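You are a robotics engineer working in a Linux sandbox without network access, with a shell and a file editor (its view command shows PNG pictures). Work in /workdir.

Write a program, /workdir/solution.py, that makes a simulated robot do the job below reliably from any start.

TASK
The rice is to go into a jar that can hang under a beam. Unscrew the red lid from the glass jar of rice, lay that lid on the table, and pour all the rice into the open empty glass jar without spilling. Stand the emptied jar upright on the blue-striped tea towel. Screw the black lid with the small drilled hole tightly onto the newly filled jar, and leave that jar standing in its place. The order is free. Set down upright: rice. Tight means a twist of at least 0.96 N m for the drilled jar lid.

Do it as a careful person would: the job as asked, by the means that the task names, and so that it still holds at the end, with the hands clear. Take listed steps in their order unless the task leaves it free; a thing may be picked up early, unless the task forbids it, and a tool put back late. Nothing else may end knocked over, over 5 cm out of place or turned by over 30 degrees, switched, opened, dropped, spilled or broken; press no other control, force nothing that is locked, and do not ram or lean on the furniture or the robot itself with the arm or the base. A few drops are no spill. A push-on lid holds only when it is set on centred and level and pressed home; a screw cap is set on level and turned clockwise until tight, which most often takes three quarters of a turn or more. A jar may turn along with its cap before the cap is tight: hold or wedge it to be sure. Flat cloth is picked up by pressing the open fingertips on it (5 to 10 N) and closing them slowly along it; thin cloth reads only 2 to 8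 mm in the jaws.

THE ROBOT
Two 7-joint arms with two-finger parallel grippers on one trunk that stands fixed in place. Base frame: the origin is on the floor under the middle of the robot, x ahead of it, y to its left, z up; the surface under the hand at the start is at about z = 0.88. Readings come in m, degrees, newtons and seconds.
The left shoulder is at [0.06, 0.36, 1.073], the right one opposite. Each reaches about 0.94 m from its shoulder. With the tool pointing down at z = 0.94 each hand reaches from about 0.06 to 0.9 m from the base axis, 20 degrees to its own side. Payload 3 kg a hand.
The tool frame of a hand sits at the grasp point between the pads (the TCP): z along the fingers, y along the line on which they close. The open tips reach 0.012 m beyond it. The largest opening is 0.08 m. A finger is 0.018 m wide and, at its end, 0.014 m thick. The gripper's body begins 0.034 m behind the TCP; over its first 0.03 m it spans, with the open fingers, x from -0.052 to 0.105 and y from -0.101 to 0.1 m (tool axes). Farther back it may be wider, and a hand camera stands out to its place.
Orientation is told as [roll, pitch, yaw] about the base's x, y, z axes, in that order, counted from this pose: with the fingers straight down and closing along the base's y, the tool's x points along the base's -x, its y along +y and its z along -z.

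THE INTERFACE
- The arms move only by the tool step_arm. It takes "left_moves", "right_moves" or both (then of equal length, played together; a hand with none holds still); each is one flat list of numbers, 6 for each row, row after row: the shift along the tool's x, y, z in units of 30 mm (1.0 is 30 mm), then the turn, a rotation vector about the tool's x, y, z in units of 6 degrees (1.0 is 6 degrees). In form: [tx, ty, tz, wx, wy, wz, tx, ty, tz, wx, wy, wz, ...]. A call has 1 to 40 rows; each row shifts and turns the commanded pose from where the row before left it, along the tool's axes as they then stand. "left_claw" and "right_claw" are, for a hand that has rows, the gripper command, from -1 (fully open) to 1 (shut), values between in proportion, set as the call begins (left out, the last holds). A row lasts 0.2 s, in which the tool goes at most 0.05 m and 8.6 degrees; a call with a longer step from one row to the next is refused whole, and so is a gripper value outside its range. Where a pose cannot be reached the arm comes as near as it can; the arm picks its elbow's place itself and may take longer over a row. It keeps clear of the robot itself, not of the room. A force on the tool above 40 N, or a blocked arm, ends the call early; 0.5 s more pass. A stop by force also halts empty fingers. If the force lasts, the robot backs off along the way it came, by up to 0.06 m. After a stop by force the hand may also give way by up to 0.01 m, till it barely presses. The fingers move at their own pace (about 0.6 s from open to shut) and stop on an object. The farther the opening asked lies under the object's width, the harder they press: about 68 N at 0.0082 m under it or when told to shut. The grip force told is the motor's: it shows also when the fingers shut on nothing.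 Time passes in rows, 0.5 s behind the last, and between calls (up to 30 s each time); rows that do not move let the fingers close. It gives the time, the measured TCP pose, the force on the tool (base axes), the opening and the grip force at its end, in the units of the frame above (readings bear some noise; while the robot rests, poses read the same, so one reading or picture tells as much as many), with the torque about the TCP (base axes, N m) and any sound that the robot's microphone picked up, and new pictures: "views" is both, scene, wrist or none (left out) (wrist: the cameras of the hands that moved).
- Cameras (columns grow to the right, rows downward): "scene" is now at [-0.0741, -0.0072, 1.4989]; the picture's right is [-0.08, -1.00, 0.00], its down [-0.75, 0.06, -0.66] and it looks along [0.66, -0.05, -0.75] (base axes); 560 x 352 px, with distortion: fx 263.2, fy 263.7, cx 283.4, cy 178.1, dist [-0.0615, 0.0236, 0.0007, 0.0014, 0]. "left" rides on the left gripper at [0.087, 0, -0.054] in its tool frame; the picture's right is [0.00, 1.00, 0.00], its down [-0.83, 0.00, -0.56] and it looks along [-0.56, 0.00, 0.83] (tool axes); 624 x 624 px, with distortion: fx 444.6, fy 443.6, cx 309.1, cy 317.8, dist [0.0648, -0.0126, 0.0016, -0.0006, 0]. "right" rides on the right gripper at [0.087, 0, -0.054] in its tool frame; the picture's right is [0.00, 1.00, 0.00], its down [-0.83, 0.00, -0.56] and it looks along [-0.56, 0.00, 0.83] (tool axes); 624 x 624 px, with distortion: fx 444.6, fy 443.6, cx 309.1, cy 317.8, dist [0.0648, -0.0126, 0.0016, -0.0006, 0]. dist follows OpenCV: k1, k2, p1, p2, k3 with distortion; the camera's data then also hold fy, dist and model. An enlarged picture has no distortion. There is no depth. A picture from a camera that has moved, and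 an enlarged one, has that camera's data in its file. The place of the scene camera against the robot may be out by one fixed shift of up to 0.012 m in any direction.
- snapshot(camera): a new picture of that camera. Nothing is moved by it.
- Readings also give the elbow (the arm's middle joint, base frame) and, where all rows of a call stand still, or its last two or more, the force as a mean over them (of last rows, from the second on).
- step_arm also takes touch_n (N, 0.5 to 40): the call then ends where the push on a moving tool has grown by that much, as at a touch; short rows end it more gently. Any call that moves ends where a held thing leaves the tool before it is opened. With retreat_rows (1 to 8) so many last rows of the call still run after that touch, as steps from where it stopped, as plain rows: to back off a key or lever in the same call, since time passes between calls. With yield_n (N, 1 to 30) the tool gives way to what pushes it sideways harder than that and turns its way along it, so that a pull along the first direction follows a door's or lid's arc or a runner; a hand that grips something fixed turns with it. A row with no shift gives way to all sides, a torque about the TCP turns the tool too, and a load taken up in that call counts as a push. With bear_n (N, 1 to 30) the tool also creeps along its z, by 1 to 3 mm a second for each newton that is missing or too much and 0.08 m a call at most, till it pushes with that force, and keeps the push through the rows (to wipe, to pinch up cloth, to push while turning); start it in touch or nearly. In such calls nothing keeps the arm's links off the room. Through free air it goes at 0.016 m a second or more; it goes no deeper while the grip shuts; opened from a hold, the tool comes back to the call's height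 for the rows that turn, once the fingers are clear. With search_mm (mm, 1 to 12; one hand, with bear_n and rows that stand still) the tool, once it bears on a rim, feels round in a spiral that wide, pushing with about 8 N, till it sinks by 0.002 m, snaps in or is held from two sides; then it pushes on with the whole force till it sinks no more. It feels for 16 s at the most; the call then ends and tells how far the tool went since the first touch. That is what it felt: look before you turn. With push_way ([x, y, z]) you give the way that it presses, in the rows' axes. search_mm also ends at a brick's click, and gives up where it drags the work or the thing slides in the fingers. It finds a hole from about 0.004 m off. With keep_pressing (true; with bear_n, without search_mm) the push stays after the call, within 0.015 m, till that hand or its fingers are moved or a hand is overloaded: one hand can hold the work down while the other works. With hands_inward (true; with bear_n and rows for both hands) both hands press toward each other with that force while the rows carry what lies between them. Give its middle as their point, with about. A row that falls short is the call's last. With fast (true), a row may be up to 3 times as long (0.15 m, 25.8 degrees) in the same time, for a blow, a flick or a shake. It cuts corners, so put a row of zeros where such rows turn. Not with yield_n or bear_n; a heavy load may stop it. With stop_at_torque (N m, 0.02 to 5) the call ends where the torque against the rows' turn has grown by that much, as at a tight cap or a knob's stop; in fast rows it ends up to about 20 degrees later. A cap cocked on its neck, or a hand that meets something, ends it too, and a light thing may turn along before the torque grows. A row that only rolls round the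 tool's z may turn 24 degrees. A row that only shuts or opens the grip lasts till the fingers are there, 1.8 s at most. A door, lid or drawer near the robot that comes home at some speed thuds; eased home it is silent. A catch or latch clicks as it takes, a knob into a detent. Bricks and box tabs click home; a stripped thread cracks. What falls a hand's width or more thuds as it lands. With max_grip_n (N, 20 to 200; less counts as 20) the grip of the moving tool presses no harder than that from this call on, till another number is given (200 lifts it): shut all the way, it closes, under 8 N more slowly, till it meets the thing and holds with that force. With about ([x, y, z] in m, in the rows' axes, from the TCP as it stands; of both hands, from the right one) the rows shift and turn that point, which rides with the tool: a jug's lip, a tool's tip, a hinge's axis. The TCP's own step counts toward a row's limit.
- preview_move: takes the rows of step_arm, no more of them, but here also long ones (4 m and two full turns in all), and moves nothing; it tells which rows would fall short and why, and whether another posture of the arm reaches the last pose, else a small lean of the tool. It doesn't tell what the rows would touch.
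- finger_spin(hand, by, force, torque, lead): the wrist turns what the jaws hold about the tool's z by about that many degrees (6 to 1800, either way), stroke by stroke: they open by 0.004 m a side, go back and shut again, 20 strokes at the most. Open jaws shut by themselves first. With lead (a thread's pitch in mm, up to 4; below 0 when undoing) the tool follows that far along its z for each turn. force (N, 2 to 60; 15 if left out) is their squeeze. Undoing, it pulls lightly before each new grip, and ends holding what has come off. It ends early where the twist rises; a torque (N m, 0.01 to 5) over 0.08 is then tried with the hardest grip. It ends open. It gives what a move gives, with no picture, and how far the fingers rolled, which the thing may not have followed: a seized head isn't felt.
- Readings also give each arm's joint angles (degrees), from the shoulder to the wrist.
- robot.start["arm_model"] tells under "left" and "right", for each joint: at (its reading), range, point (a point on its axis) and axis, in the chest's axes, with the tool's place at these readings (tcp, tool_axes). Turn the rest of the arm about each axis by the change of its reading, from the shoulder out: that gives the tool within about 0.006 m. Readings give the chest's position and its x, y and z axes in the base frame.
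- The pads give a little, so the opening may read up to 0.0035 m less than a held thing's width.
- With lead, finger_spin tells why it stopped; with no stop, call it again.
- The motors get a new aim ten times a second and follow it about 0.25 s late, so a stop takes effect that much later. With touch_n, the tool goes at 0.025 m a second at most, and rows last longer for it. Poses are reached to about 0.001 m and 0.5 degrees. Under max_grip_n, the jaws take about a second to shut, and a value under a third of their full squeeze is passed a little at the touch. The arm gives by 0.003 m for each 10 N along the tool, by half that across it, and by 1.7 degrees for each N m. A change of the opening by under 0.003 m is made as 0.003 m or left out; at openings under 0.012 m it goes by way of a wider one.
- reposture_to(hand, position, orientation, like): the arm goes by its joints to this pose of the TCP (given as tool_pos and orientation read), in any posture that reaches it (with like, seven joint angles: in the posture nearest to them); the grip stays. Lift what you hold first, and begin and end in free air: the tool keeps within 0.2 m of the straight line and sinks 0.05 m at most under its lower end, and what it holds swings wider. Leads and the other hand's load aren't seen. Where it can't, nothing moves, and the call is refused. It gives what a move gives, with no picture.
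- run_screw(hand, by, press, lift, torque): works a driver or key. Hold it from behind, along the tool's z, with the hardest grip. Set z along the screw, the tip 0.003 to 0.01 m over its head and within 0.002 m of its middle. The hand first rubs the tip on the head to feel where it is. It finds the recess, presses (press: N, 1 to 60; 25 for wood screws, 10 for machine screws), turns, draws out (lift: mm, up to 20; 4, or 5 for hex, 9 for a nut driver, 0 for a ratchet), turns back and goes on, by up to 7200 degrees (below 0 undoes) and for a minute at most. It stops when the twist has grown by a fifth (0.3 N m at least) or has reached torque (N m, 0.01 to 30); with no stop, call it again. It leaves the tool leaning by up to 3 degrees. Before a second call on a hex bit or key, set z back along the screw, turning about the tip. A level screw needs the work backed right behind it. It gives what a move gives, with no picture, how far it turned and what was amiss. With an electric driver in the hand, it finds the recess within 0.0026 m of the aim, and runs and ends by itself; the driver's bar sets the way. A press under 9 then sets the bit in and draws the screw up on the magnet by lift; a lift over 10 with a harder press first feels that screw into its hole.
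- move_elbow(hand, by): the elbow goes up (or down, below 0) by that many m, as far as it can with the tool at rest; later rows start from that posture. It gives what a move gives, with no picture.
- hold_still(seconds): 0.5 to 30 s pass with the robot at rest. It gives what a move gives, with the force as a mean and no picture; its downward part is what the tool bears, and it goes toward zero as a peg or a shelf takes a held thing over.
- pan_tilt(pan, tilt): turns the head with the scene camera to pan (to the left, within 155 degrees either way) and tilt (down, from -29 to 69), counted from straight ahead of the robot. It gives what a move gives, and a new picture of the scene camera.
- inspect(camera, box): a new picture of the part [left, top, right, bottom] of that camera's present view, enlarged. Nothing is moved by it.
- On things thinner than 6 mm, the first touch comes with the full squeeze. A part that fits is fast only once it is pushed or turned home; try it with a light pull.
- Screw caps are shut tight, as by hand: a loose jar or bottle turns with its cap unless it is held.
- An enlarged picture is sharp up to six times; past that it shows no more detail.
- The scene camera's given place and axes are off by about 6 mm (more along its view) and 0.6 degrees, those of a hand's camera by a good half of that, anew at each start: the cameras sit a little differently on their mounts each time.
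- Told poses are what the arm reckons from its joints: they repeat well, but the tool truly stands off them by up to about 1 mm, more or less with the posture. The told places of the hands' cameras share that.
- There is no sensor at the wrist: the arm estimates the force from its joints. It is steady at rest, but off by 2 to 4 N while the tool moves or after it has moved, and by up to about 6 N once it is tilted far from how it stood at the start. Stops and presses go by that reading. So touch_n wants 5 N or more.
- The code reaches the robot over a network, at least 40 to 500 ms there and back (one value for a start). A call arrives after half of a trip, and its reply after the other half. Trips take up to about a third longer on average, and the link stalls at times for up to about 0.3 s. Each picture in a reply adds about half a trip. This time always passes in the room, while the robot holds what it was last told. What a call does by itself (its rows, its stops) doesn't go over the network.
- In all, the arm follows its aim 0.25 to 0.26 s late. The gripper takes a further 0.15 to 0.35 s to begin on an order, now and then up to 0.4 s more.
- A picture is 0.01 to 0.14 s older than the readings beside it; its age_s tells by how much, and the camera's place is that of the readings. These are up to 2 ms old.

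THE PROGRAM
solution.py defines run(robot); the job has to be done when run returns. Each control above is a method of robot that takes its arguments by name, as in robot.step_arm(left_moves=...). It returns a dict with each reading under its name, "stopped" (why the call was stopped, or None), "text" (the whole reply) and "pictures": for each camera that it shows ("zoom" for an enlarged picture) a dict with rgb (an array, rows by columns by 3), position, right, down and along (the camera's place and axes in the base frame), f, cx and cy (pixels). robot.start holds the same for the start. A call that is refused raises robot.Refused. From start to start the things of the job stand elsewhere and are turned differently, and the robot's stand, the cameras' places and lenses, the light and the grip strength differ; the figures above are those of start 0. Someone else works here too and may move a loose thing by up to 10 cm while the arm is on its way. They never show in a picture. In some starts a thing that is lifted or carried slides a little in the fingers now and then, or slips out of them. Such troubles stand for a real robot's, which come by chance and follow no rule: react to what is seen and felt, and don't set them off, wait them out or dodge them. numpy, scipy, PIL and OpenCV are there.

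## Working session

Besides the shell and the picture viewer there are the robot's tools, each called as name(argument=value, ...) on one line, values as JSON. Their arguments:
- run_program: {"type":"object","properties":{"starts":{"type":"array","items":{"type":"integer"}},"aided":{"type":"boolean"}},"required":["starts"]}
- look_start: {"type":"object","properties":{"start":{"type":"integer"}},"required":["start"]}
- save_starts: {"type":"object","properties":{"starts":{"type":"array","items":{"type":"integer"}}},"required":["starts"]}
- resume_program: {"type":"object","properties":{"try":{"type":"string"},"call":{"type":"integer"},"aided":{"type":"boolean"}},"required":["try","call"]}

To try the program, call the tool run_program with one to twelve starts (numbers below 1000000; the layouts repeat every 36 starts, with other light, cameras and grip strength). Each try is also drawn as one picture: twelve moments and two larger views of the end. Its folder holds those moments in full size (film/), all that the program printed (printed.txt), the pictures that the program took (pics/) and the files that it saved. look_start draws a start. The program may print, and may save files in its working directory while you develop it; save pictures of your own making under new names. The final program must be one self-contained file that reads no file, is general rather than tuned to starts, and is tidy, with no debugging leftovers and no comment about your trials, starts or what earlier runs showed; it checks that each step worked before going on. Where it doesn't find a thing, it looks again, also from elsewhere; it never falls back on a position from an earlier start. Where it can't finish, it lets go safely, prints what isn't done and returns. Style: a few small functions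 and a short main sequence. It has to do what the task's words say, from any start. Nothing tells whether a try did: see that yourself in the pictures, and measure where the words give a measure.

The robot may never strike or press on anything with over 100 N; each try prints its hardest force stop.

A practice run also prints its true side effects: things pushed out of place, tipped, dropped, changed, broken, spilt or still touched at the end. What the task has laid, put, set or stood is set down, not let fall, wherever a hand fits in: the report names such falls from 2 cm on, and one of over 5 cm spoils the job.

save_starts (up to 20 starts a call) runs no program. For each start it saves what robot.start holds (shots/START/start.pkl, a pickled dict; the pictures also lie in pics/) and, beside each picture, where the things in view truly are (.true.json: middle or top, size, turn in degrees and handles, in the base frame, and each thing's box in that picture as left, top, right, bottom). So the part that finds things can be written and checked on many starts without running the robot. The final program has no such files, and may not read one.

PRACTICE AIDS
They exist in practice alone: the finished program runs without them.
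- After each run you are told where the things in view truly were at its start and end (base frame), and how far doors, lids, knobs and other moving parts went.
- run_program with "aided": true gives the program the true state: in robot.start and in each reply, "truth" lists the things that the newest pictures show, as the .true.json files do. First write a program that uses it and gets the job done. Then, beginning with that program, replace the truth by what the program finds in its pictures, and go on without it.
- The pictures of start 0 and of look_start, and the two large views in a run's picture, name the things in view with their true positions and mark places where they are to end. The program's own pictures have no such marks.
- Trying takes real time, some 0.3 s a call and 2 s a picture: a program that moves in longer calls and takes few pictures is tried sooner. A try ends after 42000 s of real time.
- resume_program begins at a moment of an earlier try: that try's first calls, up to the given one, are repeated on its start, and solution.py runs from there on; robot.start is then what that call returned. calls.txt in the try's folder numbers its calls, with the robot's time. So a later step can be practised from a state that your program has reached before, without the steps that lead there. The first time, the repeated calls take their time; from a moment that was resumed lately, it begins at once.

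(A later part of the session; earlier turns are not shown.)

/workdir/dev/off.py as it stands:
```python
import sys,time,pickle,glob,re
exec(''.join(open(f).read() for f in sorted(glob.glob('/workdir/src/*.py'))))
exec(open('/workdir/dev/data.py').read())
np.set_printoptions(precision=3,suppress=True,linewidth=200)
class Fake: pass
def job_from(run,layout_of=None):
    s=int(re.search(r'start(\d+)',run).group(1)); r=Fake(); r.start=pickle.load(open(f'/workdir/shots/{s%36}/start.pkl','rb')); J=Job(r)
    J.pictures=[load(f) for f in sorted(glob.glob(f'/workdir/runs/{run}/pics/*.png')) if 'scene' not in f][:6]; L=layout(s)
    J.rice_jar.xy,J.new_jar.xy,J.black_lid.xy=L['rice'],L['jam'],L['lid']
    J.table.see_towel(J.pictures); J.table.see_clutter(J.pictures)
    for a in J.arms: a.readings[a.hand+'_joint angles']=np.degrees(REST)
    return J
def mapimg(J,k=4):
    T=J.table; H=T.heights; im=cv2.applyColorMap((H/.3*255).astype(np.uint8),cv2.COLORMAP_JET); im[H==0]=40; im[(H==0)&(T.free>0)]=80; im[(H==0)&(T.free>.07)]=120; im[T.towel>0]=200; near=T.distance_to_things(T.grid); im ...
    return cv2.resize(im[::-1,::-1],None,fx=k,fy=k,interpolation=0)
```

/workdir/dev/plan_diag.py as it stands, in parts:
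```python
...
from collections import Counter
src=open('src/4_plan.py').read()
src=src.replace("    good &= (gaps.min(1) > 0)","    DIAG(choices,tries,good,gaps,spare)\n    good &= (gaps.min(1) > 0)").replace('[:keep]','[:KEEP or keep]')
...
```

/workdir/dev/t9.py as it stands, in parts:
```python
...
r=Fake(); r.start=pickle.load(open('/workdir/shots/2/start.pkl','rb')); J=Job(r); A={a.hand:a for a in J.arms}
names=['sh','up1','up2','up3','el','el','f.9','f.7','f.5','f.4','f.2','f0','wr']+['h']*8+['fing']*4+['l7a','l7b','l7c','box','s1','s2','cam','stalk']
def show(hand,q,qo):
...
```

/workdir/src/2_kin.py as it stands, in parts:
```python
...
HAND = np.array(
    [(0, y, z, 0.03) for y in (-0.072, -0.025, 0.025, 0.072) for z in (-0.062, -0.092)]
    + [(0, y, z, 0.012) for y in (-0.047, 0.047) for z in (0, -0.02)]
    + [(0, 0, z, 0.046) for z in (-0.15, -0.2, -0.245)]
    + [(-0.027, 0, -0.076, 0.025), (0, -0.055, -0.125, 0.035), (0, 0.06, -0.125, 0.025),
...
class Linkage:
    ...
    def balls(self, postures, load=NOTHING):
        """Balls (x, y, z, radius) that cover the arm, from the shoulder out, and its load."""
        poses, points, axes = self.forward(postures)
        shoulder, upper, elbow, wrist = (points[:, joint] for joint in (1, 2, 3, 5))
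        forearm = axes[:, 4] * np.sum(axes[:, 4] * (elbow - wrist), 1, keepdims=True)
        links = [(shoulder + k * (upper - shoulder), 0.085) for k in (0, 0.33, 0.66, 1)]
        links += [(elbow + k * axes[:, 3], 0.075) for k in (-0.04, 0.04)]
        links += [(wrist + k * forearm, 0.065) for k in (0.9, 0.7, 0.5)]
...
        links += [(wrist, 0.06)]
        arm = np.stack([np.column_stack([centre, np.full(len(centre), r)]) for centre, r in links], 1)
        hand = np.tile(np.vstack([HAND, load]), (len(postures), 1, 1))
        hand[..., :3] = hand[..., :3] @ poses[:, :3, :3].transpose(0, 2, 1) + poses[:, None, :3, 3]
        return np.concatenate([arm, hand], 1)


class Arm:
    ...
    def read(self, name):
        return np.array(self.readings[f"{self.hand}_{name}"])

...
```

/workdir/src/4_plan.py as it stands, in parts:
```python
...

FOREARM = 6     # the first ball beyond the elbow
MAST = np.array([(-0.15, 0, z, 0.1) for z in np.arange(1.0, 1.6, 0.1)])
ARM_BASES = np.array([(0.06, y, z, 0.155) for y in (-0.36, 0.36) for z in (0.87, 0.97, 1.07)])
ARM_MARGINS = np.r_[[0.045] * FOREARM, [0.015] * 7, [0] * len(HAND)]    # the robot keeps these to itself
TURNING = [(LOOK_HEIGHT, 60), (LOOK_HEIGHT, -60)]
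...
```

```bash
cd /workdir && python3 - <<'E'
s=open('src/2_kin.py').read()
s=s.replace("""        links = [(shoulder + k * (upper - shoulder), 0.085) for k in (0, 0.33, 0.66, 1)]
        links += [(elbow + k * axes[:, 3], 0.075) for k in (-0.04, 0.04)]
""","""        links = [(shoulder + k * axes[:, 1], 0.07) for k in (-0.065, 0, 0.065)]
        links += [(shoulder + k * (upper - shoulder), 0.07) for k in (0.25, 0.5, 0.75, 1)]
        links += [(elbow + k * axes[:, 3], 0.068) for k in (-0.05, 0.05)]
""")
open('src/2_kin.py','w').write(s)
s=open('src/4_plan.py').read()
s=s.replace("FOREARM = 6 ","FOREARM = 9 ").replace("0.155) for y","0.095) for y").replace("np.r_[[0.045] * FOREARM, [0.015] * 7, [0] * len(HAND)]","np.r_[[0.025] * (FOREARM + 7), [0] * len(HAND)]")
open('src/4_plan.py','w').write(s)
for f in ('dev/t8.py','dev/t9.py'):
    s=open(f).read(); s=s.replace("['sh','up1','up2','up3','el','el',","['sh','sh','sh','up0','up1','up2','up3','el','el',").replace("G[:6,","G[:9,").replace("B[6:","B[9:").replace("i+6","i+9").replace("B[12,","B[15,"); open(f,'w').write(s)
E
python3 dev/t8.py | tr ';' '\n' | grep -v '^ *$' | grep '^ *O' | sort -k2 -n | tr -d 'O' | tr '\n' ';'; cd dev;  python3 t9.py 017_start37 017_start40 017_start41 | grep -v '^ \?\[' | cut -c1-110
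```

```text
  -0.073 f0-sh;  -0.070 h-f0; -0.061 fing-f.4;  -0.060 f0-cam; -0.060 h-f.5;  -0.050 box-f.5;  -0.047 s1-h; -0.045 l7a-h;  -0.044 box-h;  -0.044 h-h;  -0.044 h-h;  -0.043 h-h;  -0.043 wr-h; -0.043 h-cam; -0.042 s2-h;  -0.041 box-h;  -0.041 h-f0;  -0.041 h-h;  -0.039 s1-h;  -0.037 fing-f.4;  -0.037 h-h;  -0.036 h-s1;  -0.034 s1-h;  -0.034 s1-h;  -0.034 s1-h;  -0.033 box-f.4;  -0.032 f0-h;  -0.031 cam-f.4;  -0.031 fing-f0;  -0.031 fing-s1;  -0.031 h-fing;  -0.030 h-f.4;  -0.029 cam-h;  -0.029 fing-base;  -0.029 h-h;  -0.024 fing-h;  -0.024 s1-cam; -0.023 fing-h; -0.022 s2-f0; -0.020 box-f.4;  -0.019 h-wr;  -0.019 s1-fing;  -0.016 fing-l7a;  -0.015 l7a-fing;  -0.013 fing-s1;  -0.013 fing-up2; -0.013 fing-f.2;  -0.012 box-f.5;  -0.012 f0-f.4;  -0.012 fing-wr;  -0.011 f0-box;  -0.011 h-wr; -0.011 h-el;  -0.010 l7c-el;  -0.007 box-el;  -0.007 fing-wr;  -0.007 h-fing;  -0.007 l7b-el;  -0.007 s2-fing;  -0.006 box-el;  -0.006 f0-h;  -0.006 h-up2;  -0.006 l7a-l7b;  -0.004 h-el;  -0.004 l7c-up1;  -0.004 wr-fing;  -0.002 fing-l7a;  -0.002 l7c-el;  -0.002 s1-f0;  -0.002 wr-el; -0.002 h-el;  -0.001 fing-wr;  0.003 fing-l7a; 0.003 l7c-sh;  0.005 box-f0;  0.006 fing-el;  0.007 fing-sh;  0.009 box-wr; 0.009 h-el;  0.012 h-el;  0.018 l7c-sh;  0.026 fing-f.5;  0.027 fing-l7a;  0.028 fing-sh;  0.029 h-sh; 0.029 cam-f.5;  0.031 fing-sh;  0.033 h-f.5;017_start37 70 left
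   0 [('0.080', 'l7c', 'sh'), ('0.086', 'l7b', 'sh'), ('0.104', 'l7a', 'sh')] [ 0.225 -0.099  1.223]
   0.25 [('0.071', 'l7c', 'sh'), ('0.073', 'l7b', 'sh'), ('0.087', 'l7a', 'sh')] [ 0.218 -0.104  1.212]
   0.5 [('0.061', 's2', 'sh'), ('0.063', 'l7b', 'sh'), ('0.067', 'l7c', 'sh')] [ 0.21  -0.109  1.201]
   0.75 [('0.035', 's2', 'sh'), ('0.039', 'h', 'sh'), ('0.057', 'l7b', 'sh')] [ 0.201 -0.114  1.19 ]
   1 [('0.011', 'h', 'sh'), ('0.013', 's2', 'sh'), ('0.029', 'h', 'sh')] [ 0.193 -0.118  1.178]
017_start40 166 left
   0 [('0.122', 'sh', 'f0'), ('0.150', 'sh', 'f.2'), ('0.163', 'sh', 'wr')] [0.485 0.167 1.43 ]
   0.25 [('0.122', 'sh', 'f0'), ('0.150', 'sh', 'f.2'), ('0.163', 'sh', 'wr')] [0.452 0.08  1.401]
   0.5 [('0.122', 'sh', 'f0'), ('0.133', 'f.2', 'f.9'), ('0.133', 'f.4', 'f.9')] [0.399 0.006 1.377]
   0.75 [('0.059', 'f0', 'el'), ('0.059', 'f.2', 'f.9'), ('0.070', 'f0', 'f.9')] [ 0.332 -0.053  1.36 ]
   1 [('-0.017', 'f0', 'el'), ('-0.016', 'f0', 'f.9'), ('-0.009', 'f.2', 'f.9')] [ 0.253 -0.094  1.352]
017_start41 115 [('0.017', 'l7c', 'sh'), ('0.038', 'l7b', 'sh'), ('0.055', 'l7c', 'base')] [ 0.134 -0.103  1.1
```

```bash
cd /workdir && export OMP_NUM_THREADS=1 OPENBLAS_NUM_THREADS=1; (timeout 560 python3 dev/plan_all.py $(seq 0 17) > dev/p1.txt 2>&1 &  timeout 560 python3 dev/plan_all.py $(seq 18 35) > dev/p2.txt 2>&1; wait); cat dev/p1.txt dev/p2.txt
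```

```text
 0  | l az -105 49.0 (12) view 0/9 0.1 top z 0.04 0.04  | r az  119 24.8 (7) 8s
 1  MOVE0 [ 0.47 -0.04] ['r14'] | l az -105 44.2 (12) view 0/8 0.0 top z 0.04 0.04  | l az    0 23.9 (14) 13s
 2  MOVE0 [ 0.41 -0.12] ['l10', 'r10'] | l az    0 53.0 (17) view 0/5 0.0 top z 0.04 0.15  | r az   59 27.8 (11) 12s
 3  | l az  -14 51.2 (12) view 0/10 0.1 top z 0.04 0.15  MOVE0 [ 0.47 -0.06] ['r8'] | r az  105 21.6 (18) 15s
 4  | l az  -30 52.0 (12) view 0/5 0.0 top z 0.04 0.04  | r az  119 26.9 (12) 12s
 5  | l az  -30 52.4 (12) view 0/4 0.0 top z 0.04 0.15  | l az   14 25.5 (7) 9s
 6  | l az  -30 52.0 (12) view 0/1 0.0 top z 0.04 0.15  | l az    0 23.2 (22) 13s
 7  | l az  -90 48.5 (12) view 0/11 0.0 top z 0.15 0.04  | r az   14 23.8 (15) 13s
 8  | l az -105 56.0 (12) view 0/15 0.0 top z 0.15 0.04  | r az   14 31.1 (4) 7s
 9  | l az -105 47.6 (12) view 0/11 0.0 top z 0.15 0.04  | r az   75 22.5 (14) 11s
10  | l az  -30 50.6 (12) view 0/5 0.0 top z 0.04 0.15  | l az    0 26.2 (9) 9s
11  | l az  -45 55.5 (6) view 0/2 0.0 top z 0.04 0.15  | r az   90 24.2 (18) 9s
12  MOVE0 [ 0.42 -0.1 ] ['r11'] | l az  -30 51.5 (12) view 0/7 0.0 top z 0.15 0.04  | r az  119 27.7 (5) 10s
13  MOVE0 [ 0.49 -0.08] ['r10'] | l az   14 46.5 (24) view 0/13 0.0 top z 0.04 0.04  | r az   90 21.3 (12) 18s
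14  | l az -120 49.4 (12) view 0/9 0.0 top z 0.15 0.04  | l az   29 23.6 (24) 13s
15  MOVE1 [ 0.41 -0.17] ['l8', 'r14'] | l az  -14 53.3 (4) view 0/1 0.0 top z 0.04 0.15  | l az   14 23.1 (22) 12s
16  | l az  -45 53.0 (12) view 0/5 0.0 top z 0.04 0.04  MOVE1 [ 0.41 -0.16] ['l6', 'r7'] | l az    0 30.6 (1) 13s
17  | l az  -45 55.9 (6) view 0/3 0.0 top z 0.04 0.15  | r az  105 25.6 (19) 9s
18  | r az    0 53.2 (10) view 1/2 [] top z 0.04 0.04  MOVE0 [ 0.56 -0.08] ['r8'] | r az   90 20.8 (24) 17s
19  | r az   14 51.9 (12) view 0/8 0.1 top z 0.04 0.04  | l az   14 25.3 (12) 11s
20  | l az  -30 53.3 (12) view 0/4 0.0 top z 0.04 0.15  | r az   14 27.6 (8) 9s
21  MOVE0 [ 0.42 -0.03] ['l16'] | l az    0 46.7 (12) view 0/4 0.0 top z 0.04 0.15  | r az  -14 30.9 (1) 9s
22  | l az -120 50.9 (15) view 0/13 0.0 top z 0.15 0.04  | r az  119 24.6 (7) 8s
23  | l az  -30 56.6 (12) view 0/5 0.0 top z 0.04 0.15  | r az   90 25.6 (15) 9s
24  | l az -120 45.5 (16) view 0/8 0.1 top z 0.04 0.04  | l az   29 22.5 (20) 14s
25  | l az -105 50.6 (12) view 0/11 0.0 top z 0.15 0.04  | r az    0 35.6 (2) 8s
26  MOVE0 [ 0.41 -0.1 ] ['l9', 'r15'] | r az  -14 59.2 (1) view 0/1 0.0 top z 0.15 0.15  | l az   29 27.0 (23) 13s
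27  MOVE0 [0.42 0.02] ['l14', 'r16'] | l az  -14 49.6 (12) view 0/6 0.0 top z 0.04 0.04  | l az    0 25.3 (15) 12s
28  | l az   14 51.8 (12) view 0/9 0.0 top z 0.04 0.15  | r az  119 23.1 (11) 10s
29  MOVE0 [ 0.42 -0.1 ] ['l8', 'r8'] | r az   90 58.4 (1) view 0/1 0.1 top z 0.15 0.04  | r az  105 23.9 (21) 12s
30  MOVE0 [ 0.4  -0.16] ['r13'] | l az    0 55.8 (4) view 0/1 0.0 top z 0.04 0.15  | r az   14 35.3 (5) 9s
31  | l az   14 47.3 (24) view 0/2 0.0 top z 0.04 0.04  MOVE0 [ 0.42 -0.1 ] ['l7', 'r8'] | r az   90 22.9 (17) 16s
32  | l az -105 44.2 (12) view 0/10 0.1 top z 0.04 0.04  | r az  119 24.9 (9) 14s
33  | l az  -45 52.9 (12) view 0/6 0.0 top z 0.15 0.04  | l az    0 25.8 (1) 7s
34  | l az  -90 50.4 (24) view 0/11 0.0 top z 0.04 0.04  MOVE1 [ 0.41 -0.04] ['l9', 'r8'] | r az   75 26.2 (11) 17s
35  MOVE0 [ 0.42 -0.1 ] ['l10', 'r9'] | l az  -14 53.3 (6) view 0/1 0.0 top z 0.04 0.15  | l az -120 29.0 (5) 11s
```

```bash
cd /workdir && ls && wc -l src/*.py dev/wrap.py && cat src/1_base.py src/2_kin.py
```

```text
__pycache__
dev
pics
runs
shots
solution.py
src
start0
  146 src/1_base.py
  155 src/2_kin.py
  193 src/3_vision.py
  150 src/4_plan.py
  365 src/5_job.py
   60 dev/wrap.py
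 1069 total
"""Refill the rice into the empty jar, close that jar and stand the emptied one on the towel.

One hand holds a jar from the side while the other looks and works from above.
Poses are 4x4 matrices in the base frame, heights are counted from the table top,
and headings are degrees about the vertical.
"""
import contextlib
import warnings
from collections import namedtuple
from dataclasses import dataclass
from itertools import islice

import cv2
import numpy as np
from scipy import ndimage
from scipy.spatial.distance import cdist
from scipy.spatial.transform import Rotation

TABLE = 0.88
JAR_RADIUS, JAR_HEIGHT, RIM_RADIUS = 0.036, 0.125, 0.030
LID_RADIUS, LID_HEIGHT, CLOSED_HEIGHT = 0.0335, 0.011, 0.127
HOLD_HEIGHT = 0.062     # where the side hand takes a jar
HOLD_SHORT = 0.004      # its TCP stays this far short of the jar's axis
LOOK_HEIGHT = 0.14      # TCP over a thing while the hand camera measures it
STANDOFF = 0.07         # the side hand comes down this far behind a jar
CARRY_LIFT = 0.04
TILTS = list(range(0, 151, 15))
LAST_LOOK = 5           # so many of those tilts are safe before the rice runs
LID_GRIP = 0.128        # TCP height for twisting a lid on a jar
EASY_PLACE = (0.42, -0.1)
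ATTEMPTS = 4
STROKE = 28             # degrees each way that the two hands leave each other for twisting
TIGHT = 1.4             # N m, with a reserve over the 0.96 asked
REST = np.radians([-25, -12, 0, 92, 0, 100, -115])      # hand high at its side, camera looking inward
LOOKOUTS = np.radians([[50, -46, 0, 116, 0, 110, 50], [35, -15, 0, 92, 0, 105, 5]])
UP = np.array([0.0, 0.0, 1.0])


class Trouble(Exception):
    """A step did not work."""


@dataclass(eq=False)
class Thing:
    """A jar or lid, told by its round top."""
    name: str
    colour: str             # "red", "black" or "glass"
    top: float
    xy: np.ndarray = None   # None while it does not stand on the table


# ---------------------------------------------------------------- poses

def towards(heading):
    return np.array([np.cos(np.radians(heading)), np.sin(np.radians(heading)), 0.0])


def heading_of(way):
    return np.degrees(np.arctan2(way[1], way[0]))


def make_pose(position, x, z):
    return np.vstack([np.column_stack([x, np.cross(z, x), z, position]), [0, 0, 0, 1]])


def from_above(xy, height, heading):
    """Fingers down, with the hand camera on the side of the heading."""
    return make_pose([*xy, TABLE + height], towards(heading), -UP)


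def from_side(xy, heading, lift=0.0, back=0.0):
    """Fingers level along the heading, camera on top, round a jar at xy."""
    way = towards(heading)
    return make_pose([*xy, TABLE + HOLD_HEIGHT + lift] - (HOLD_SHORT + back) * way, UP, way)


def shifted(pose, by):
    moved = pose.copy()
    moved[:3, 3] += by
    return moved


def height_of(pose):
    return pose[2, 3] - TABLE


def at_height(pose, height):
    return shifted(pose, (height - height_of(pose)) * UP)


def placed(pose, xy, height, turn):
    """The pose turned about the vertical and brought to another place."""
    spin = Rotation.from_euler("z", turn, degrees=True).as_matrix()
    return make_pose([*xy, TABLE + height], spin @ pose[:3, 0], spin @ pose[:3, 2])


def drawing_back(pose):
    """Poses that take an open hand off a thing: back along the fingers, then up."""
    back = shifted(pose, -STANDOFF * pose[:3, 2])
    return [back, at_height(back, max(height_of(back) + 0.07, 0.22))]


def pouring(xy, heading, side, tilt, slid=0.0):
    """Side hand rolled so that its jar, which has slid down by so much, tips into the jar at xy."""
    way, angle = towards(heading + 90 * side), np.radians(tilt)
    before = np.interp(tilt, [0, 45, 75, 90], [0.075, 0.035, 0.016, 0.014])
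    over = np.interp(tilt, [0, 45, 75, 105], [CARRY_LIFT, 0.035, 0.018, 0.009])
    axis = UP * np.cos(angle) + way * np.sin(angle)
    to_lip = (JAR_HEIGHT - HOLD_HEIGHT - slid) * axis + LID_RADIUS * (way * np.cos(angle) - UP * np.sin(angle))
    lip = [*xy, TABLE + JAR_HEIGHT + over] - before * way
    return make_pose(lip - to_lip - HOLD_SHORT * towards(heading), axis, towards(heading))


def tipping(pose, xy, tilts, slid=0.0):
    """Pouring poses at these tilts for a hand that has come beside the jar at xy."""
    side = -np.sign(pose[:2, 1] @ (xy - pose[:2, 3]))
    return [pouring(xy, heading_of(pose[:3, 2]), side, tilt, slid) for tilt in tilts]


def spin_between(first, last):
    return Rotation.from_matrix(last[..., :3, :3] @ np.swapaxes(first[..., :3, :3], -1, -2)).as_rotvec()


def blend(first, last, share):
    """The pose, or poses, that share of the way from first to last."""
    poses = first + share * (last - first)
    poses[..., :3, :3] = Rotation.from_rotvec(share * spin_between(first, last)).as_matrix() @ first[..., :3, :3]
    return poses


def shares(first, last, reach, turn):
    """Even shares of the way from first to last, in steps of at most reach m and turn degrees."""
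    length = np.linalg.norm((last - first)[..., :3, 3], axis=-1).max()
    angle = np.degrees(np.linalg.norm(spin_between(first, last), axis=-1).max())
    count = int(max(length / reach, angle / turn)) + 1
    return np.arange(1, count + 1) / count


def ways(first, last):
    """Legs that rise, cross over and sink to the last pose: straight, round either side, or higher up."""
    across = towards(heading_of((last - first)[:3, 3]) + 90)
    for aside, higher in ((0, 0), (-0.12, 0), (0.12, 0), (0, 0.11)):
        start, end = (at_height(pose, max(height_of(first), height_of(last)) + higher) for pose in (first, last))
        yield [start, *(shifted(blend(start, end, share), aside * across) for share in (0.3, 0.7)), end, last]


# ---------------------------------------------------------------- arm model

CAMERA = (0.087, 0, -0.054)
# Balls (x, y, z, radius) in the tool frame that cover the hand, and a jar held in it.
HAND = np.array(
    [(0, y, z, 0.03) for y in (-0.072, -0.025, 0.025, 0.072) for z in (-0.062, -0.092)]
    + [(0, y, z, 0.012) for y in (-0.047, 0.047) for z in (0, -0.02)]
    + [(0, 0, z, 0.046) for z in (-0.15, -0.2, -0.245)]
    + [(-0.027, 0, -0.076, 0.025), (0, -0.055, -0.125, 0.035), (0, 0.06, -0.125, 0.025),
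       (*CAMERA, 0.02), (0.055, 0, -0.07, 0.015)])
NOTHING = np.zeros((0, 4))
# Ways to hold a thing: the TCP's height while it stands on the table, and the balls that cover it.
Grip = namedtuple("Grip", "height balls")
BY_SIDE = Grip(HOLD_HEIGHT, np.array([(x, 0, HOLD_SHORT, JAR_RADIUS) for x in (-0.035, 0, 0.035)]))
BY_NECK = Grip(0.117, np.array([(0, 0, z, JAR_RADIUS) for z in (0.02, 0.055, 0.09)]))
BY_EDGE = Grip(0.012, np.array([(x, 0, 0.003, 0.012) for x in (-0.025, 0.025)]))


class Linkage:
    """Kinematics of one arm, for many postures (rows of seven angles, radians) at once."""

    def __init__(self, model, chest):
        self.zero, self.limits = np.radians(model["at"]), np.radians(model["range"]).T
        self.points = np.add(model["point"], chest)
        self.axes = model["axis"] / np.linalg.norm(model["axis"], axis=1, keepdims=True)
        self.tool = make_pose(np.add(model["tcp"], chest), *np.array(model["tool_axes"])[::2])

    def forward(self, postures):
        """The tool poses, and a point and the axis of each joint."""
        frame, points, axes = np.tile(np.eye(4), (len(postures), 1, 1)), [], []
        for point, axis, angle in zip(self.points, self.axes, (postures - self.zero).T):
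            points.append(frame[:, :3, :3] @ point + frame[:, :3, 3])
            axes.append(frame[:, :3, :3] @ axis)
            joint = np.tile(np.eye(4), (len(postures), 1, 1))
            joint[:, :3, :3] = Rotation.from_rotvec(np.outer(angle, axis)).as_matrix()
            joint[:, :3, 3] = point - joint[:, :3, :3] @ point
            frame = frame @ joint
        return frame @ self.tool, np.stack(points, 1), np.stack(axes, 1)

    def follow(self, postures, goals, rounds):
        """Go to the goal poses by the least joint motion, as the arm does; and which got there."""
        for _ in range(rounds):
            poses, points, axes = self.forward(postures)
            miss = np.hstack([(goals - poses)[:, :3, 3], 0.3 * spin_between(poses, goals)])
            rates = np.concatenate([np.cross(axes, poses[:, None, :3, 3] - points), 0.3 * axes], 2)
            damped = rates.transpose(0, 2, 1) @ rates + 1e-4 * np.eye(6)
            change = (rates @ np.linalg.solve(damped, miss[..., None]))[..., 0]
            change /= np.maximum(1, np.abs(change).max(1, keepdims=True) / 0.4)
            postures = np.clip(postures + change, *self.limits)
        return postures, np.abs(miss).max(1) < 0.002

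    def balls(self, postures, load=NOTHING):
        """Balls (x, y, z, radius) that cover the arm, from the shoulder out, and its load."""
        poses, points, axes = self.forward(postures)
        shoulder, upper, elbow, wrist = (points[:, joint] for joint in (1, 2, 3, 5))
        forearm = axes[:, 4] * np.sum(axes[:, 4] * (elbow - wrist), 1, keepdims=True)
        links = [(shoulder + k * axes[:, 1], 0.07) for k in (-0.065, 0, 0.065)]
        links += [(shoulder + k * (upper - shoulder), 0.07) for k in (0.25, 0.5, 0.75, 1)]
        links += [(elbow + k * axes[:, 3], 0.068) for k in (-0.05, 0.05)]
        links += [(wrist + k * forearm, 0.065) for k in (0.9, 0.7, 0.5)]
        links += [(wrist + k * forearm - 0.075 * axes[:, 5], 0.055) for k in (0.4, 0.2, 0)]
        links += [(wrist, 0.06)]
        arm = np.stack([np.column_stack([centre, np.full(len(centre), r)]) for centre, r in links], 1)
        hand = np.tile(np.vstack([HAND, load]), (len(postures), 1, 1))
        hand[..., :3] = hand[..., :3] @ poses[:, :3, :3].transpose(0, 2, 1) + poses[:, None, :3, 3]
        return np.concatenate([arm, hand], 1)


class Arm:
    """One arm with its gripper and camera."""

    def __init__(self, robot, hand, readings):
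        self.robot, self.hand, self.readings = robot, hand, readings
        self.links = Linkage(readings["arm_model"][hand], readings["chest position"])
        self.camera_error = np.zeros(2)     # along the tool's x and y
        self.load = self.grip = None        # the thing that it carries, and how

    def read(self, name):
        return np.array(self.readings[f"{self.hand}_{name}"])

    @property
    def pose(self):
        axes = Rotation.from_euler("xyz", self.read("orientation"), degrees=True).as_matrix()
        return make_pose(self.read("tool_pos"), -axes[:, 0], -axes[:, 2])

    @property
    def posture(self):
        return np.radians(self.read("joint angles"))

    @property
    def holds(self):
        """Whether the jaws are shut on something as wide as a jar or a lid."""
        return 0.055 < self.read("width") < 0.075

    def call(self, control, **arguments):
        """Run a control; return whether it ended at the touch or torque that was asked for."""
        reply = getattr(self.robot, control)(**arguments)
        self.readings.update(reply)
        if self.load and not self.holds:
            lost, self.load = self.load, None
            raise Trouble(f"the {lost.name} slipped out of the hand")
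        if reply["stopped"] and "asked" not in reply["stopped"] or "out of reach" in reply["text"]:
            raise Trouble(f"the {self.hand} arm did not get through: {reply['stopped'] or 'out of reach'}")
        return bool(reply["stopped"])

    def step(self, rows, **options):
        return any(self.call("step_arm", **{f"{self.hand}_moves": np.ravel(rows[i:i + 40]).tolist()}, **options)
                   for i in range(0, len(rows), 40))

    def move(self, *goals, reach=0.02, turn=5, **options):
        """Go straight from pose to pose, by at most reach m and turn degrees a row."""
        poses = [self.pose]
        for goal in goals:
            poses += [blend(poses[-1], goal, share) for share in shares(poses[-1], goal, reach, turn)]
        changes = np.linalg.inv(poses[:-1]) @ poses[1:]
        turns = Rotation.from_matrix(changes[:, :3, :3]).as_rotvec(degrees=True)
        return self.step(np.hstack([changes[:, :3, 3] / 0.03, turns / 6]), **options)

    def jaws(self, shut):
        if not shut:
            self.load = None
        self.step(np.zeros((5, 6)), **{f"{self.hand}_claw": 1 if shut else -1})
        if shut and not self.holds:
            raise Trouble(f"the {self.hand} hand shut on nothing")

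    def touch_down(self, height):
        """Sink until something stops the hand, as expected with the TCP at about this height."""
        for _ in range(6):
            before = self.pose
            if not self.move(at_height(before, height - 0.012), reach=0.003, touch_n=6):
                break
            if height_of(before) - height_of(self.pose) < 0.0015:
                return
        raise Trouble(f"the {self.hand} hand felt nothing under it")

    def travel(self, goal, room):
        """Go by the joints to a posture, straight or by way of a higher one, whichever is clearest."""
        here, middle = self.posture, (self.posture + goal) / 2
        vias = [middle + np.radians([0, -lean, 0, -lean, 0, 0, 0]) for lean in (0, 12, 25)] + [REST, *LOOKOUTS]
        via = min(vias, key=lambda via: room.risk(np.vstack([np.linspace(here, via, 15), np.linspace(via, goal, 15)])))
        for first, last in ((here, via), (via, goal)):
            for posture in np.linspace(first, last, int(np.abs(last - first).max() / 0.8) + 2)[1:]:
                poses = self.links.forward(np.linspace(self.posture, posture, 5)[1:])[0]
                angles = Rotation.from_matrix(poses[-1, :3, :3] * [-1, 1, -1]).as_euler("xyz", degrees=True)
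                try:
                    self.call("reposture_to", hand=self.hand, position=poses[-1, :3, 3].tolist(),
                              orientation=angles.tolist(), like=np.degrees(posture).tolist())
                except self.robot.Refused:
                    self.move(*poses)

    def picture(self):
        picture = self.robot.snapshot(camera=self.hand)["pictures"][self.hand]
        return {**picture, "position": picture["position"] - self.pose[:3, :2] @ self.camera_error}
```

```bash
cd /workdir && cat src/3_vision.py src/4_plan.py
```

```text
# ---------------------------------------------------------------- vision

# The circles that show on each kind of thing: (radius, depth under its top, weight).
LID_CIRCLES = [(0.0328, 0, 0.75), (0.034, LID_HEIGHT, 0.25)]
JAR_CIRCLES = [(0.0285, 0, 0.3), (0.0308, 0, 0.3), (0.0345, 0.027, 0.3), (0.035, JAR_HEIGHT, 0.1)]


def level_grid(middle, span, step):
    """Points on the table top, up to span from middle."""
    offsets = np.arange(-round(span / step), round(span / step) + 1) * step
    x, y = np.meshgrid(middle[0] + offsets, middle[1] + offsets, indexing="ij")
    return np.dstack([x, y, np.full_like(x, TABLE)])


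def colours_at(picture, points):
    """The picture's colours at a grid of points, and which of the points it shows."""
    rays = points - picture["position"]
    depth = np.maximum(rays @ picture["along"], 1e-3)
    x, y = rays @ picture["right"] / depth, rays @ picture["down"] / depth
    k1, k2, p1, p2, _ = picture.get("dist", np.zeros(5))
    square = np.minimum(x * x + y * y, 3)
    bend = 1 + k1 * square + k2 * square ** 2
    column = picture["cx"] + picture["f"] * (x * bend + 2 * p1 * x * y + p2 * (square + 2 * x * x))
    row = picture["cy"] + picture.get("fy", picture["f"]) * (y * bend + 2 * p2 * x * y + p1 * (square + 2 * y * y))
    rgb = picture["rgb"].astype(np.float32)
    shown = (column > 0) & (row > 0) & (column < rgb.shape[1] - 1) & (row < rgb.shape[0] - 1)
    return cv2.remap(rgb, column.astype(np.float32), row.astype(np.float32), cv2.INTER_LINEAR,
                     borderMode=cv2.BORDER_REPLICATE), shown


def circle_match(picture, grid, radius):
    """For each grid point, how well the edges round it follow a circle (0 to 1)."""
    step = np.linalg.norm(grid[0, 1] - grid[0, 0])
    colours, shown = colours_at(picture, grid)
    light = cv2.GaussianBlur(np.log(colours + 12), (0, 0), 0.8)
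    slope = np.gradient(light, axis=0) + 1j * np.gradient(light, axis=1)
    edges = shown * (slope ** 2).sum(2) / ((np.abs(slope) ** 2).sum(2) + 0.04 ** 2)
    reach = int(radius / step) + 3
    row, column = np.mgrid[-reach:reach + 1, -reach:reach + 1]
    band = np.exp(-0.5 * (np.hypot(row, column) - radius / step) ** 2)
    circle = band / band.sum() * np.exp(2j * np.arctan2(column, row))
    return cv2.filter2D(edges.real, -1, circle.real) + cv2.filter2D(edges.imag, -1, circle.imag)


def likeness(picture, grid, thing):
    """For each grid point, how much it looks as if the thing stood there."""
    circles = JAR_CIRCLES if thing.colour == "glass" else LID_CIRCLES
    score = sum(weight * circle_match(picture, grid + (thing.top - depth) * UP, radius)
                for radius, depth, weight in circles)
    colours, _ = colours_at(picture, grid + thing.top * UP)
    size = int(0.04 / np.linalg.norm(grid[0, 1] - grid[0, 0]))
    red, green, blue = cv2.split(cv2.blur(colours, (size, size)))
    is_red = red > 1.6 * green
    is_black = (red < 1.15 * blue) & (green < 100)
    return score * {"red": is_red, "black": is_black, "glass": ~is_red}[thing.colour]


def peak(grid, score):
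    best = np.unravel_index(score.argmax(), score.shape)
    return grid[best][:2], score[best]


def rim_height(arm):
    """How far above the TCP the rim of the jar in a side hand is, as its own camera sees it."""
    picture, upright = arm.picture(), from_side((0, 0), 0) @ np.linalg.inv(arm.pose)
    picture["position"] = (upright @ [*picture["position"], 1])[:3]
    picture.update({axis: upright[:3, :3] @ picture[axis] for axis in ("right", "down", "along")})
    heights, grid = np.arange(0.04, 0.072, 0.001), level_grid((0, 0), 0.045, 0.0005)
    scores = [circle_match(picture, grid + (HOLD_HEIGHT + height) * UP, RIM_RADIUS)[75:106, 75:106].max() for height in heights]
    return heights[np.argmax(scores)]


def towel_depth(pictures, grid):
    """For each grid point, how far inside the edge of the blue-striped towel it lies."""
    step = np.linalg.norm(grid[0, 1] - grid[0, 0])
    window = np.ones((int(0.03 / step) | 1,) * 2, np.uint8)
    stripes = np.zeros(grid.shape[:2], np.uint8)
    for picture in pictures:
        colours, shown = colours_at(picture, grid)
        red, _, blue = cv2.split(colours)
        between_light = cv2.morphologyEx(red, cv2.MORPH_CLOSE, window) > 1.6 * red + 10
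        stripes |= shown & between_light & (blue > 1.4 * red + 10)
    return inside(hull(largest_part(cv2.dilate(stripes, window, iterations=2) > 0) & (stripes > 0)), step)


def background(picture, grid, sample):
    """The picture above the fingers as two masks: the table's colour at the sample points, and the ground's."""
    light = np.log(cv2.medianBlur(picture["rgb"][:int(0.72 * len(picture["rgb"]))], 9) + 6.0)
    colours, shown = colours_at({**picture, "rgb": light}, grid)
    if not (shown & sample).any():
        return None
    red, green, blue = cv2.split(light - np.median(colours[shown & sample], axis=0))
    table = (np.hypot(red - green, blue - green) < 0.15) & (np.abs(green) < 0.65)
    ground = (red - green > -0.45) & (red - green < -0.02) & (blue - green < -0.08)
    return {**picture, "rgb": np.dstack([table, ground])}


def votes(masks, points):
    """How many of the masks show each point, how many show table behind it, and how many ground."""
    views = [colours_at(mask, points) for mask in masks]
    behind = sum(shown[..., None] & (kinds > 0.5) for kinds, shown in views)
    return sum(shown for _, shown in views), behind[..., 0], behind[..., 1]


def hull(mask):
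    filled = np.zeros(mask.shape, np.uint8)
    if mask.any():
        cv2.fillConvexPoly(filled, cv2.convexHull(cv2.findNonZero(mask.astype(np.uint8))), 1)
    return filled > 0


def largest_part(mask):
    labels, _ = ndimage.label(mask)
    return mask & (labels == np.bincount(labels.ravel(), mask.ravel()).argmax())


def inside(mask, step):
    """How far inside the mask each of its points lies."""
    return ndimage.distance_transform_edt(mask) * step


class Table:
    """What is known of the table: the things of the job, the towel, free places and clutter."""

    MIDDLE, STEP = (0.5, -0.1), 0.01

    def __init__(self, things):
        self.things = things
        self.grid = level_grid(self.MIDDLE, 0.7, self.STEP)
        self.towel = self.free = np.zeros(self.grid.shape[:2])
        self.set_clutter(np.where(self.grid[..., 0] > 0.3, 0.27, 0.13))

    def standing(self, but=()):
        return [thing for thing in self.things if thing.xy is not None and thing not in but]

    def distance_to_things(self, grid, but=()):
        places = [thing.xy for thing in self.standing(but)] + [(np.inf, np.inf)]
        return cdist(grid[..., :2].reshape(-1, 2), places).min(1).reshape(grid.shape[:2])

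    def guesses(self, pictures, thing):
        """The likeliest places of a thing, by the two pictures that show it best."""
        grid = level_grid(self.MIDDLE, 0.5, 0.00125)
        scores = np.sort([ndimage.maximum_filter(likeness(picture, grid, thing), 9) for picture in pictures], 0)
        score = cv2.blur(scores[-2:].mean(0), (7, 7)) * (self.distance_to_things(grid, [thing]) > 0.06)
        for _ in range(3):
            xy, _ = peak(grid, score)
            yield xy
            score *= np.linalg.norm(grid[..., :2] - xy, axis=-1) > 0.06

    def see_towel(self, pictures):
        self.towel = towel_depth(pictures, level_grid(self.MIDDLE, 0.7, self.STEP / 4))[::4, ::4]

    def see_clutter(self, pictures):
        """Anything may stand as high as it can without hiding table or ground that was seen."""
        near = self.distance_to_things(self.grid)
        masks = [background(picture, self.grid, (near > 0.05) & (near < 0.1)) for picture in pictures]
        masks = [mask for mask in masks if mask]
        shown, bare, _ = votes(masks, self.grid)
        self.free = inside(largest_part((bare > 0.5 * shown) | (near < 0.05)), self.STEP)
        hidden = (self.grid[..., 0] > 0.25) & (near > 0.05) & (inside(self.towel == 0, self.STEP) > 0.05)
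        heights = np.zeros(hidden.shape)
        for height in np.arange(0, 0.27, self.STEP):
            shown, bare, ground = votes(masks, self.grid + height * UP)
            hidden &= (shown > 0) & (bare + ground == 0)
            heights += self.STEP * hidden
        self.set_clutter(np.maximum(heights, ndimage.maximum_filter(heights * (heights > 0.2), 11)))

    def set_clutter(self, heights):
        self.heights = heights
        self.space = inside(heights[..., None] <= np.arange(40) * self.STEP, self.STEP)

    def clutter_gap(self, points):
        cells = np.round((points - self.grid[0, 0]) / self.STEP).astype(int)
        return self.space[tuple(np.moveaxis(np.clip(cells, 0, np.array(self.space.shape) - 1), -1, 0))]

    def spots(self, allowed, near, count):
        """Allowed places, well apart, the nearest to a point first."""
        places, chosen = self.grid[allowed][:, :2], []
        for place in places[np.argsort(np.linalg.norm(places - near, axis=1))]:
            if len(chosen) < count and all(np.linalg.norm(place - other) > 0.06 for other in chosen):
                chosen.append(place)
        return chosen

    def free_spots(self, near, count, but=()):
        return self.spots((self.free > 0.07) & (self.distance_to_things(self.grid, but) > 0.13), near, count)

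    def on_towel(self, xy):
        return self.towel[tuple(np.round((xy - self.grid[0, 0, :2]) / self.STEP).astype(int))] > JAR_RADIUS

    def towel_spots(self):
        return self.spots(self.towel > 0.8 * self.towel.max(), (0, 0), 3)


# ---------------------------------------------------------------- planning

FOREARM = 9     # the first ball beyond the elbow
MAST = np.array([(-0.15, 0, z, 0.1) for z in np.arange(1.0, 1.6, 0.1)])
ARM_BASES = np.array([(0.06, y, z, 0.095) for y in (-0.36, 0.36) for z in (0.87, 0.97, 1.07)])
ARM_MARGINS = np.r_[[0.025] * (FOREARM + 7), [0] * len(HAND)]    # the robot keeps these to itself
TURNING = [(LOOK_HEIGHT, 60), (LOOK_HEIGHT, -60)]
TWISTING = [(0.002, STROKE), (0.002, -STROKE), (0.04, -STROKE)]


class Room:
    """All that one arm has to keep clear of: the table, what stands on it, and the other arm's balls."""

    def __init__(self, links, table, other, but=()):
        self.links, self.table, self.things = links, table, table.standing(but)
        self.robot = np.vstack([MAST, ARM_BASES, *(other + np.outer(ARM_MARGINS, [0, 0, 0, 1]))])

    def gaps(self, postures, load=NOTHING):
        """The free space round each ball of the forearm, the hand and its load."""
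        balls = self.links.balls(postures, load)[:, FOREARM:]
        centres = balls[..., :3]
        gaps = np.minimum(centres[..., 2] - TABLE + 0.012, self.table.clutter_gap(centres))
        for thing in self.things:
            beside = np.linalg.norm(centres[..., :2] - thing.xy, axis=-1) - JAR_RADIUS
            gaps = np.minimum(gaps, np.maximum(beside, centres[..., 2] - TABLE - thing.top) - 0.005)
        apart = cdist(centres.reshape(-1, 3), self.robot[:, :3]) - self.robot[:, 3]
        return np.minimum(gaps, apart.min(1).reshape(gaps.shape)) - balls[..., 3]

    def risk(self, postures):
        """How near things and how long a way through these postures is."""
        if np.any((postures < self.links.limits[0]) | (postures > self.links.limits[1])):
            return np.inf
        length = np.linalg.norm(np.diff(postures, axis=0), axis=1).sum()
        return np.exp(-self.gaps(postures).min(0) / 0.02).sum() + 0.1 * length


@dataclass
class Plan:
    """Legs of tool poses for one arm, with the posture at the end of each."""
    legs: list
    postures: list
    cost: float = 0.0


def begin(room, poses):
    """Plans that start at one of these poses, in the various postures that reach it."""
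    seeds = np.radians([(a, b, 0, 110, c, 110, d) for a, b in ((-40, 30), (20, -20), (20, 30), (80, 0))
                        for c in (-90, 0, 90) for d in (-140, 40)])
    goals = np.repeat(poses, len(seeds), axis=0)
    postures, reached = room.links.follow(np.tile(seeds, (len(poses), 1)), goals, 25)
    clear = reached & (room.gaps(postures).min(1) > 0)
    return [Plan([[goal]], [posture]) for goal, posture in zip(goals[clear], postures[clear])]


def extend(plans, choices, room, load=NOTHING, keep=60):
    """Add each leg of choices(last pose) to each plan; return those that are clear, the best first."""
    tries = [(plan, leg) for plan in plans for leg in choices(plan.legs[-1][-1])]
    if not tries:
        return []
    keys = np.array([[plan.legs[-1][-1], *leg] for plan, leg in tries])
    postures, costs = np.array([plan.postures[-1] for plan, _ in tries]), np.array([plan.cost for plan, _ in tries])
    gaps, spare = room.gaps(postures, load), np.full(postures.shape, np.inf)
    floor = np.minimum(gaps - 0.001, 0)     # what starts too near may come no nearer
    live, (low, high) = np.arange(len(tries)), room.links.limits
    for first, last in zip(keys.swapaxes(0, 1), keys.swapaxes(0, 1)[1:]):
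        for share in shares(first, last, 0.035, 10):
            moved, reached = room.links.follow(postures[live], blend(first[live], last[live], share), 3)
            costs[live] += 0.5 * np.linalg.norm(moved - postures[live], axis=1)
            postures[live] = moved
            gaps[live] = np.minimum(gaps[live], room.gaps(moved, load))
            spare[live] = np.minimum(spare[live], np.minimum(moved - low, high - moved))
            live = live[reached & np.all(gaps[live] > floor[live], axis=1) & (spare[live].min(1) > 0.05)]
            if not len(live):
                return []
    costs += np.exp(-gaps / 0.02).sum(1) + 4 * np.exp(-spare / 0.15).sum(1)
    costs += 10 * np.linalg.norm(np.diff(keys[..., :3, 3], axis=1), axis=-1).sum(1)
    best = {}
    for i in live[np.argsort(costs[live])]:
        plan, leg = tries[i]
        best.setdefault(tuple(np.round(postures[i] / 0.3)), Plan(plan.legs + [leg], plan.postures + [postures[i]], costs[i]))
    return list(best.values())[:keep]


def plan_grasp(room, xy):
    """Plans for taking a jar from the side: come down behind it, then forward."""
    def approach(pose):
        heading = heading_of(pose[:3, 2])
        return [[from_side(xy, heading, back=STANDOFF), from_side(xy, heading)]]

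    return extend(begin(room, [from_side(xy, heading, 0.16, STANDOFF) for heading in range(0, 360, 15)]), approach, room)


def plan_reach(room, thing, stops=((LOOK_HEIGHT, 0),), headings=range(0, 360, 30)):
    """Plans for looking at a thing from above and going on through stops (height over it, turn)."""
    plans = begin(room, [from_above(thing.xy, thing.top + LOOK_HEIGHT, heading) for heading in headings])
    return extend(plans, lambda pose: [[placed(pose, thing.xy, thing.top + up, turn) for up, turn in stops]], room)


def plan_pick(room, thing, grip):
    return plan_reach(room, thing, [(grip.height - thing.top, 0)])


def plan_set_down(plans, room, spots, grip):
    """Add two legs: carry the load over one of the spots, and set it down and draw back."""
    def carry(pose):
        return [way for spot in spots for turn in range(-90, 91, 30)
                for way in ways(pose, placed(pose, spot, grip.height + CARRY_LIFT, turn))]

    def leave(pose):
        down = at_height(pose, grip.height)
        return [[down, *drawing_back(down)]]

    return extend(extend(plans[:30], carry, room, grip.balls, keep=200), leave, room)


def plan_pour(plans, room, xy):
    """Add two legs: carry the held jar beside the one at xy, and tip it over that one and back."""
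    def carry(pose):
        return [way for turn in range(-90, 91, 30) for side in (-1, 1)
                for way in ways(pose, pouring(xy, heading_of(pose[:3, 2]) + turn, side, 0))]

    def tip(pose):
        return [tipping(pose, xy, TILTS + TILTS[-2::-1])]

    return extend(extend(plans, carry, room, BY_SIDE.balls, keep=300), tip, room)


def plan_cap(plans, room, jar, heading):
    """Add two legs: carry the held lid over a jar, and set it on and twist it there."""
    over = from_above(jar.xy, CLOSED_HEIGHT + CARRY_LIFT, heading + STROKE)
    twists = [from_above(jar.xy, CLOSED_HEIGHT + up, heading + turn) for up, turn in TWISTING]
    return extend(extend(plans, lambda pose: ways(pose, over), room, BY_EDGE.balls), lambda _: [twists], room)


def plan_watch(room, thing, blockers):
    """Plans that start where the hand camera sees most of a thing's top past the blocking balls."""
    edge = np.array([[*thing.xy, TABLE + thing.top] + RIM_RADIUS * towards(h) for h in range(0, 360, 30)])

    def shown(pose):
        sight = np.linspace(edge, np.tile((pose @ [*CAMERA, 1])[:3], (len(edge), 1)), 20)
        return np.all(np.linalg.norm(sight[:, :, None] - blockers[:, :3], axis=-1) > blockers[:, 3], axis=(0, 2)).mean()

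    poses = [from_above(thing.xy + out * towards(heading)[:2], thing.top + height, heading)
             for heading in range(0, 360, 20) for height, out in ((0.15, 0.06), (0.15, 0.14), (0.25, 0.1), (0.25, 0.22))]
    plans = begin(room, poses)
    for plan in plans:
        plan.cost = 20 * (1 - shown(plan.legs[0][0]))
    return extend([plan for plan in plans if plan.cost < 8], lambda pose: [[pose]], room)
```

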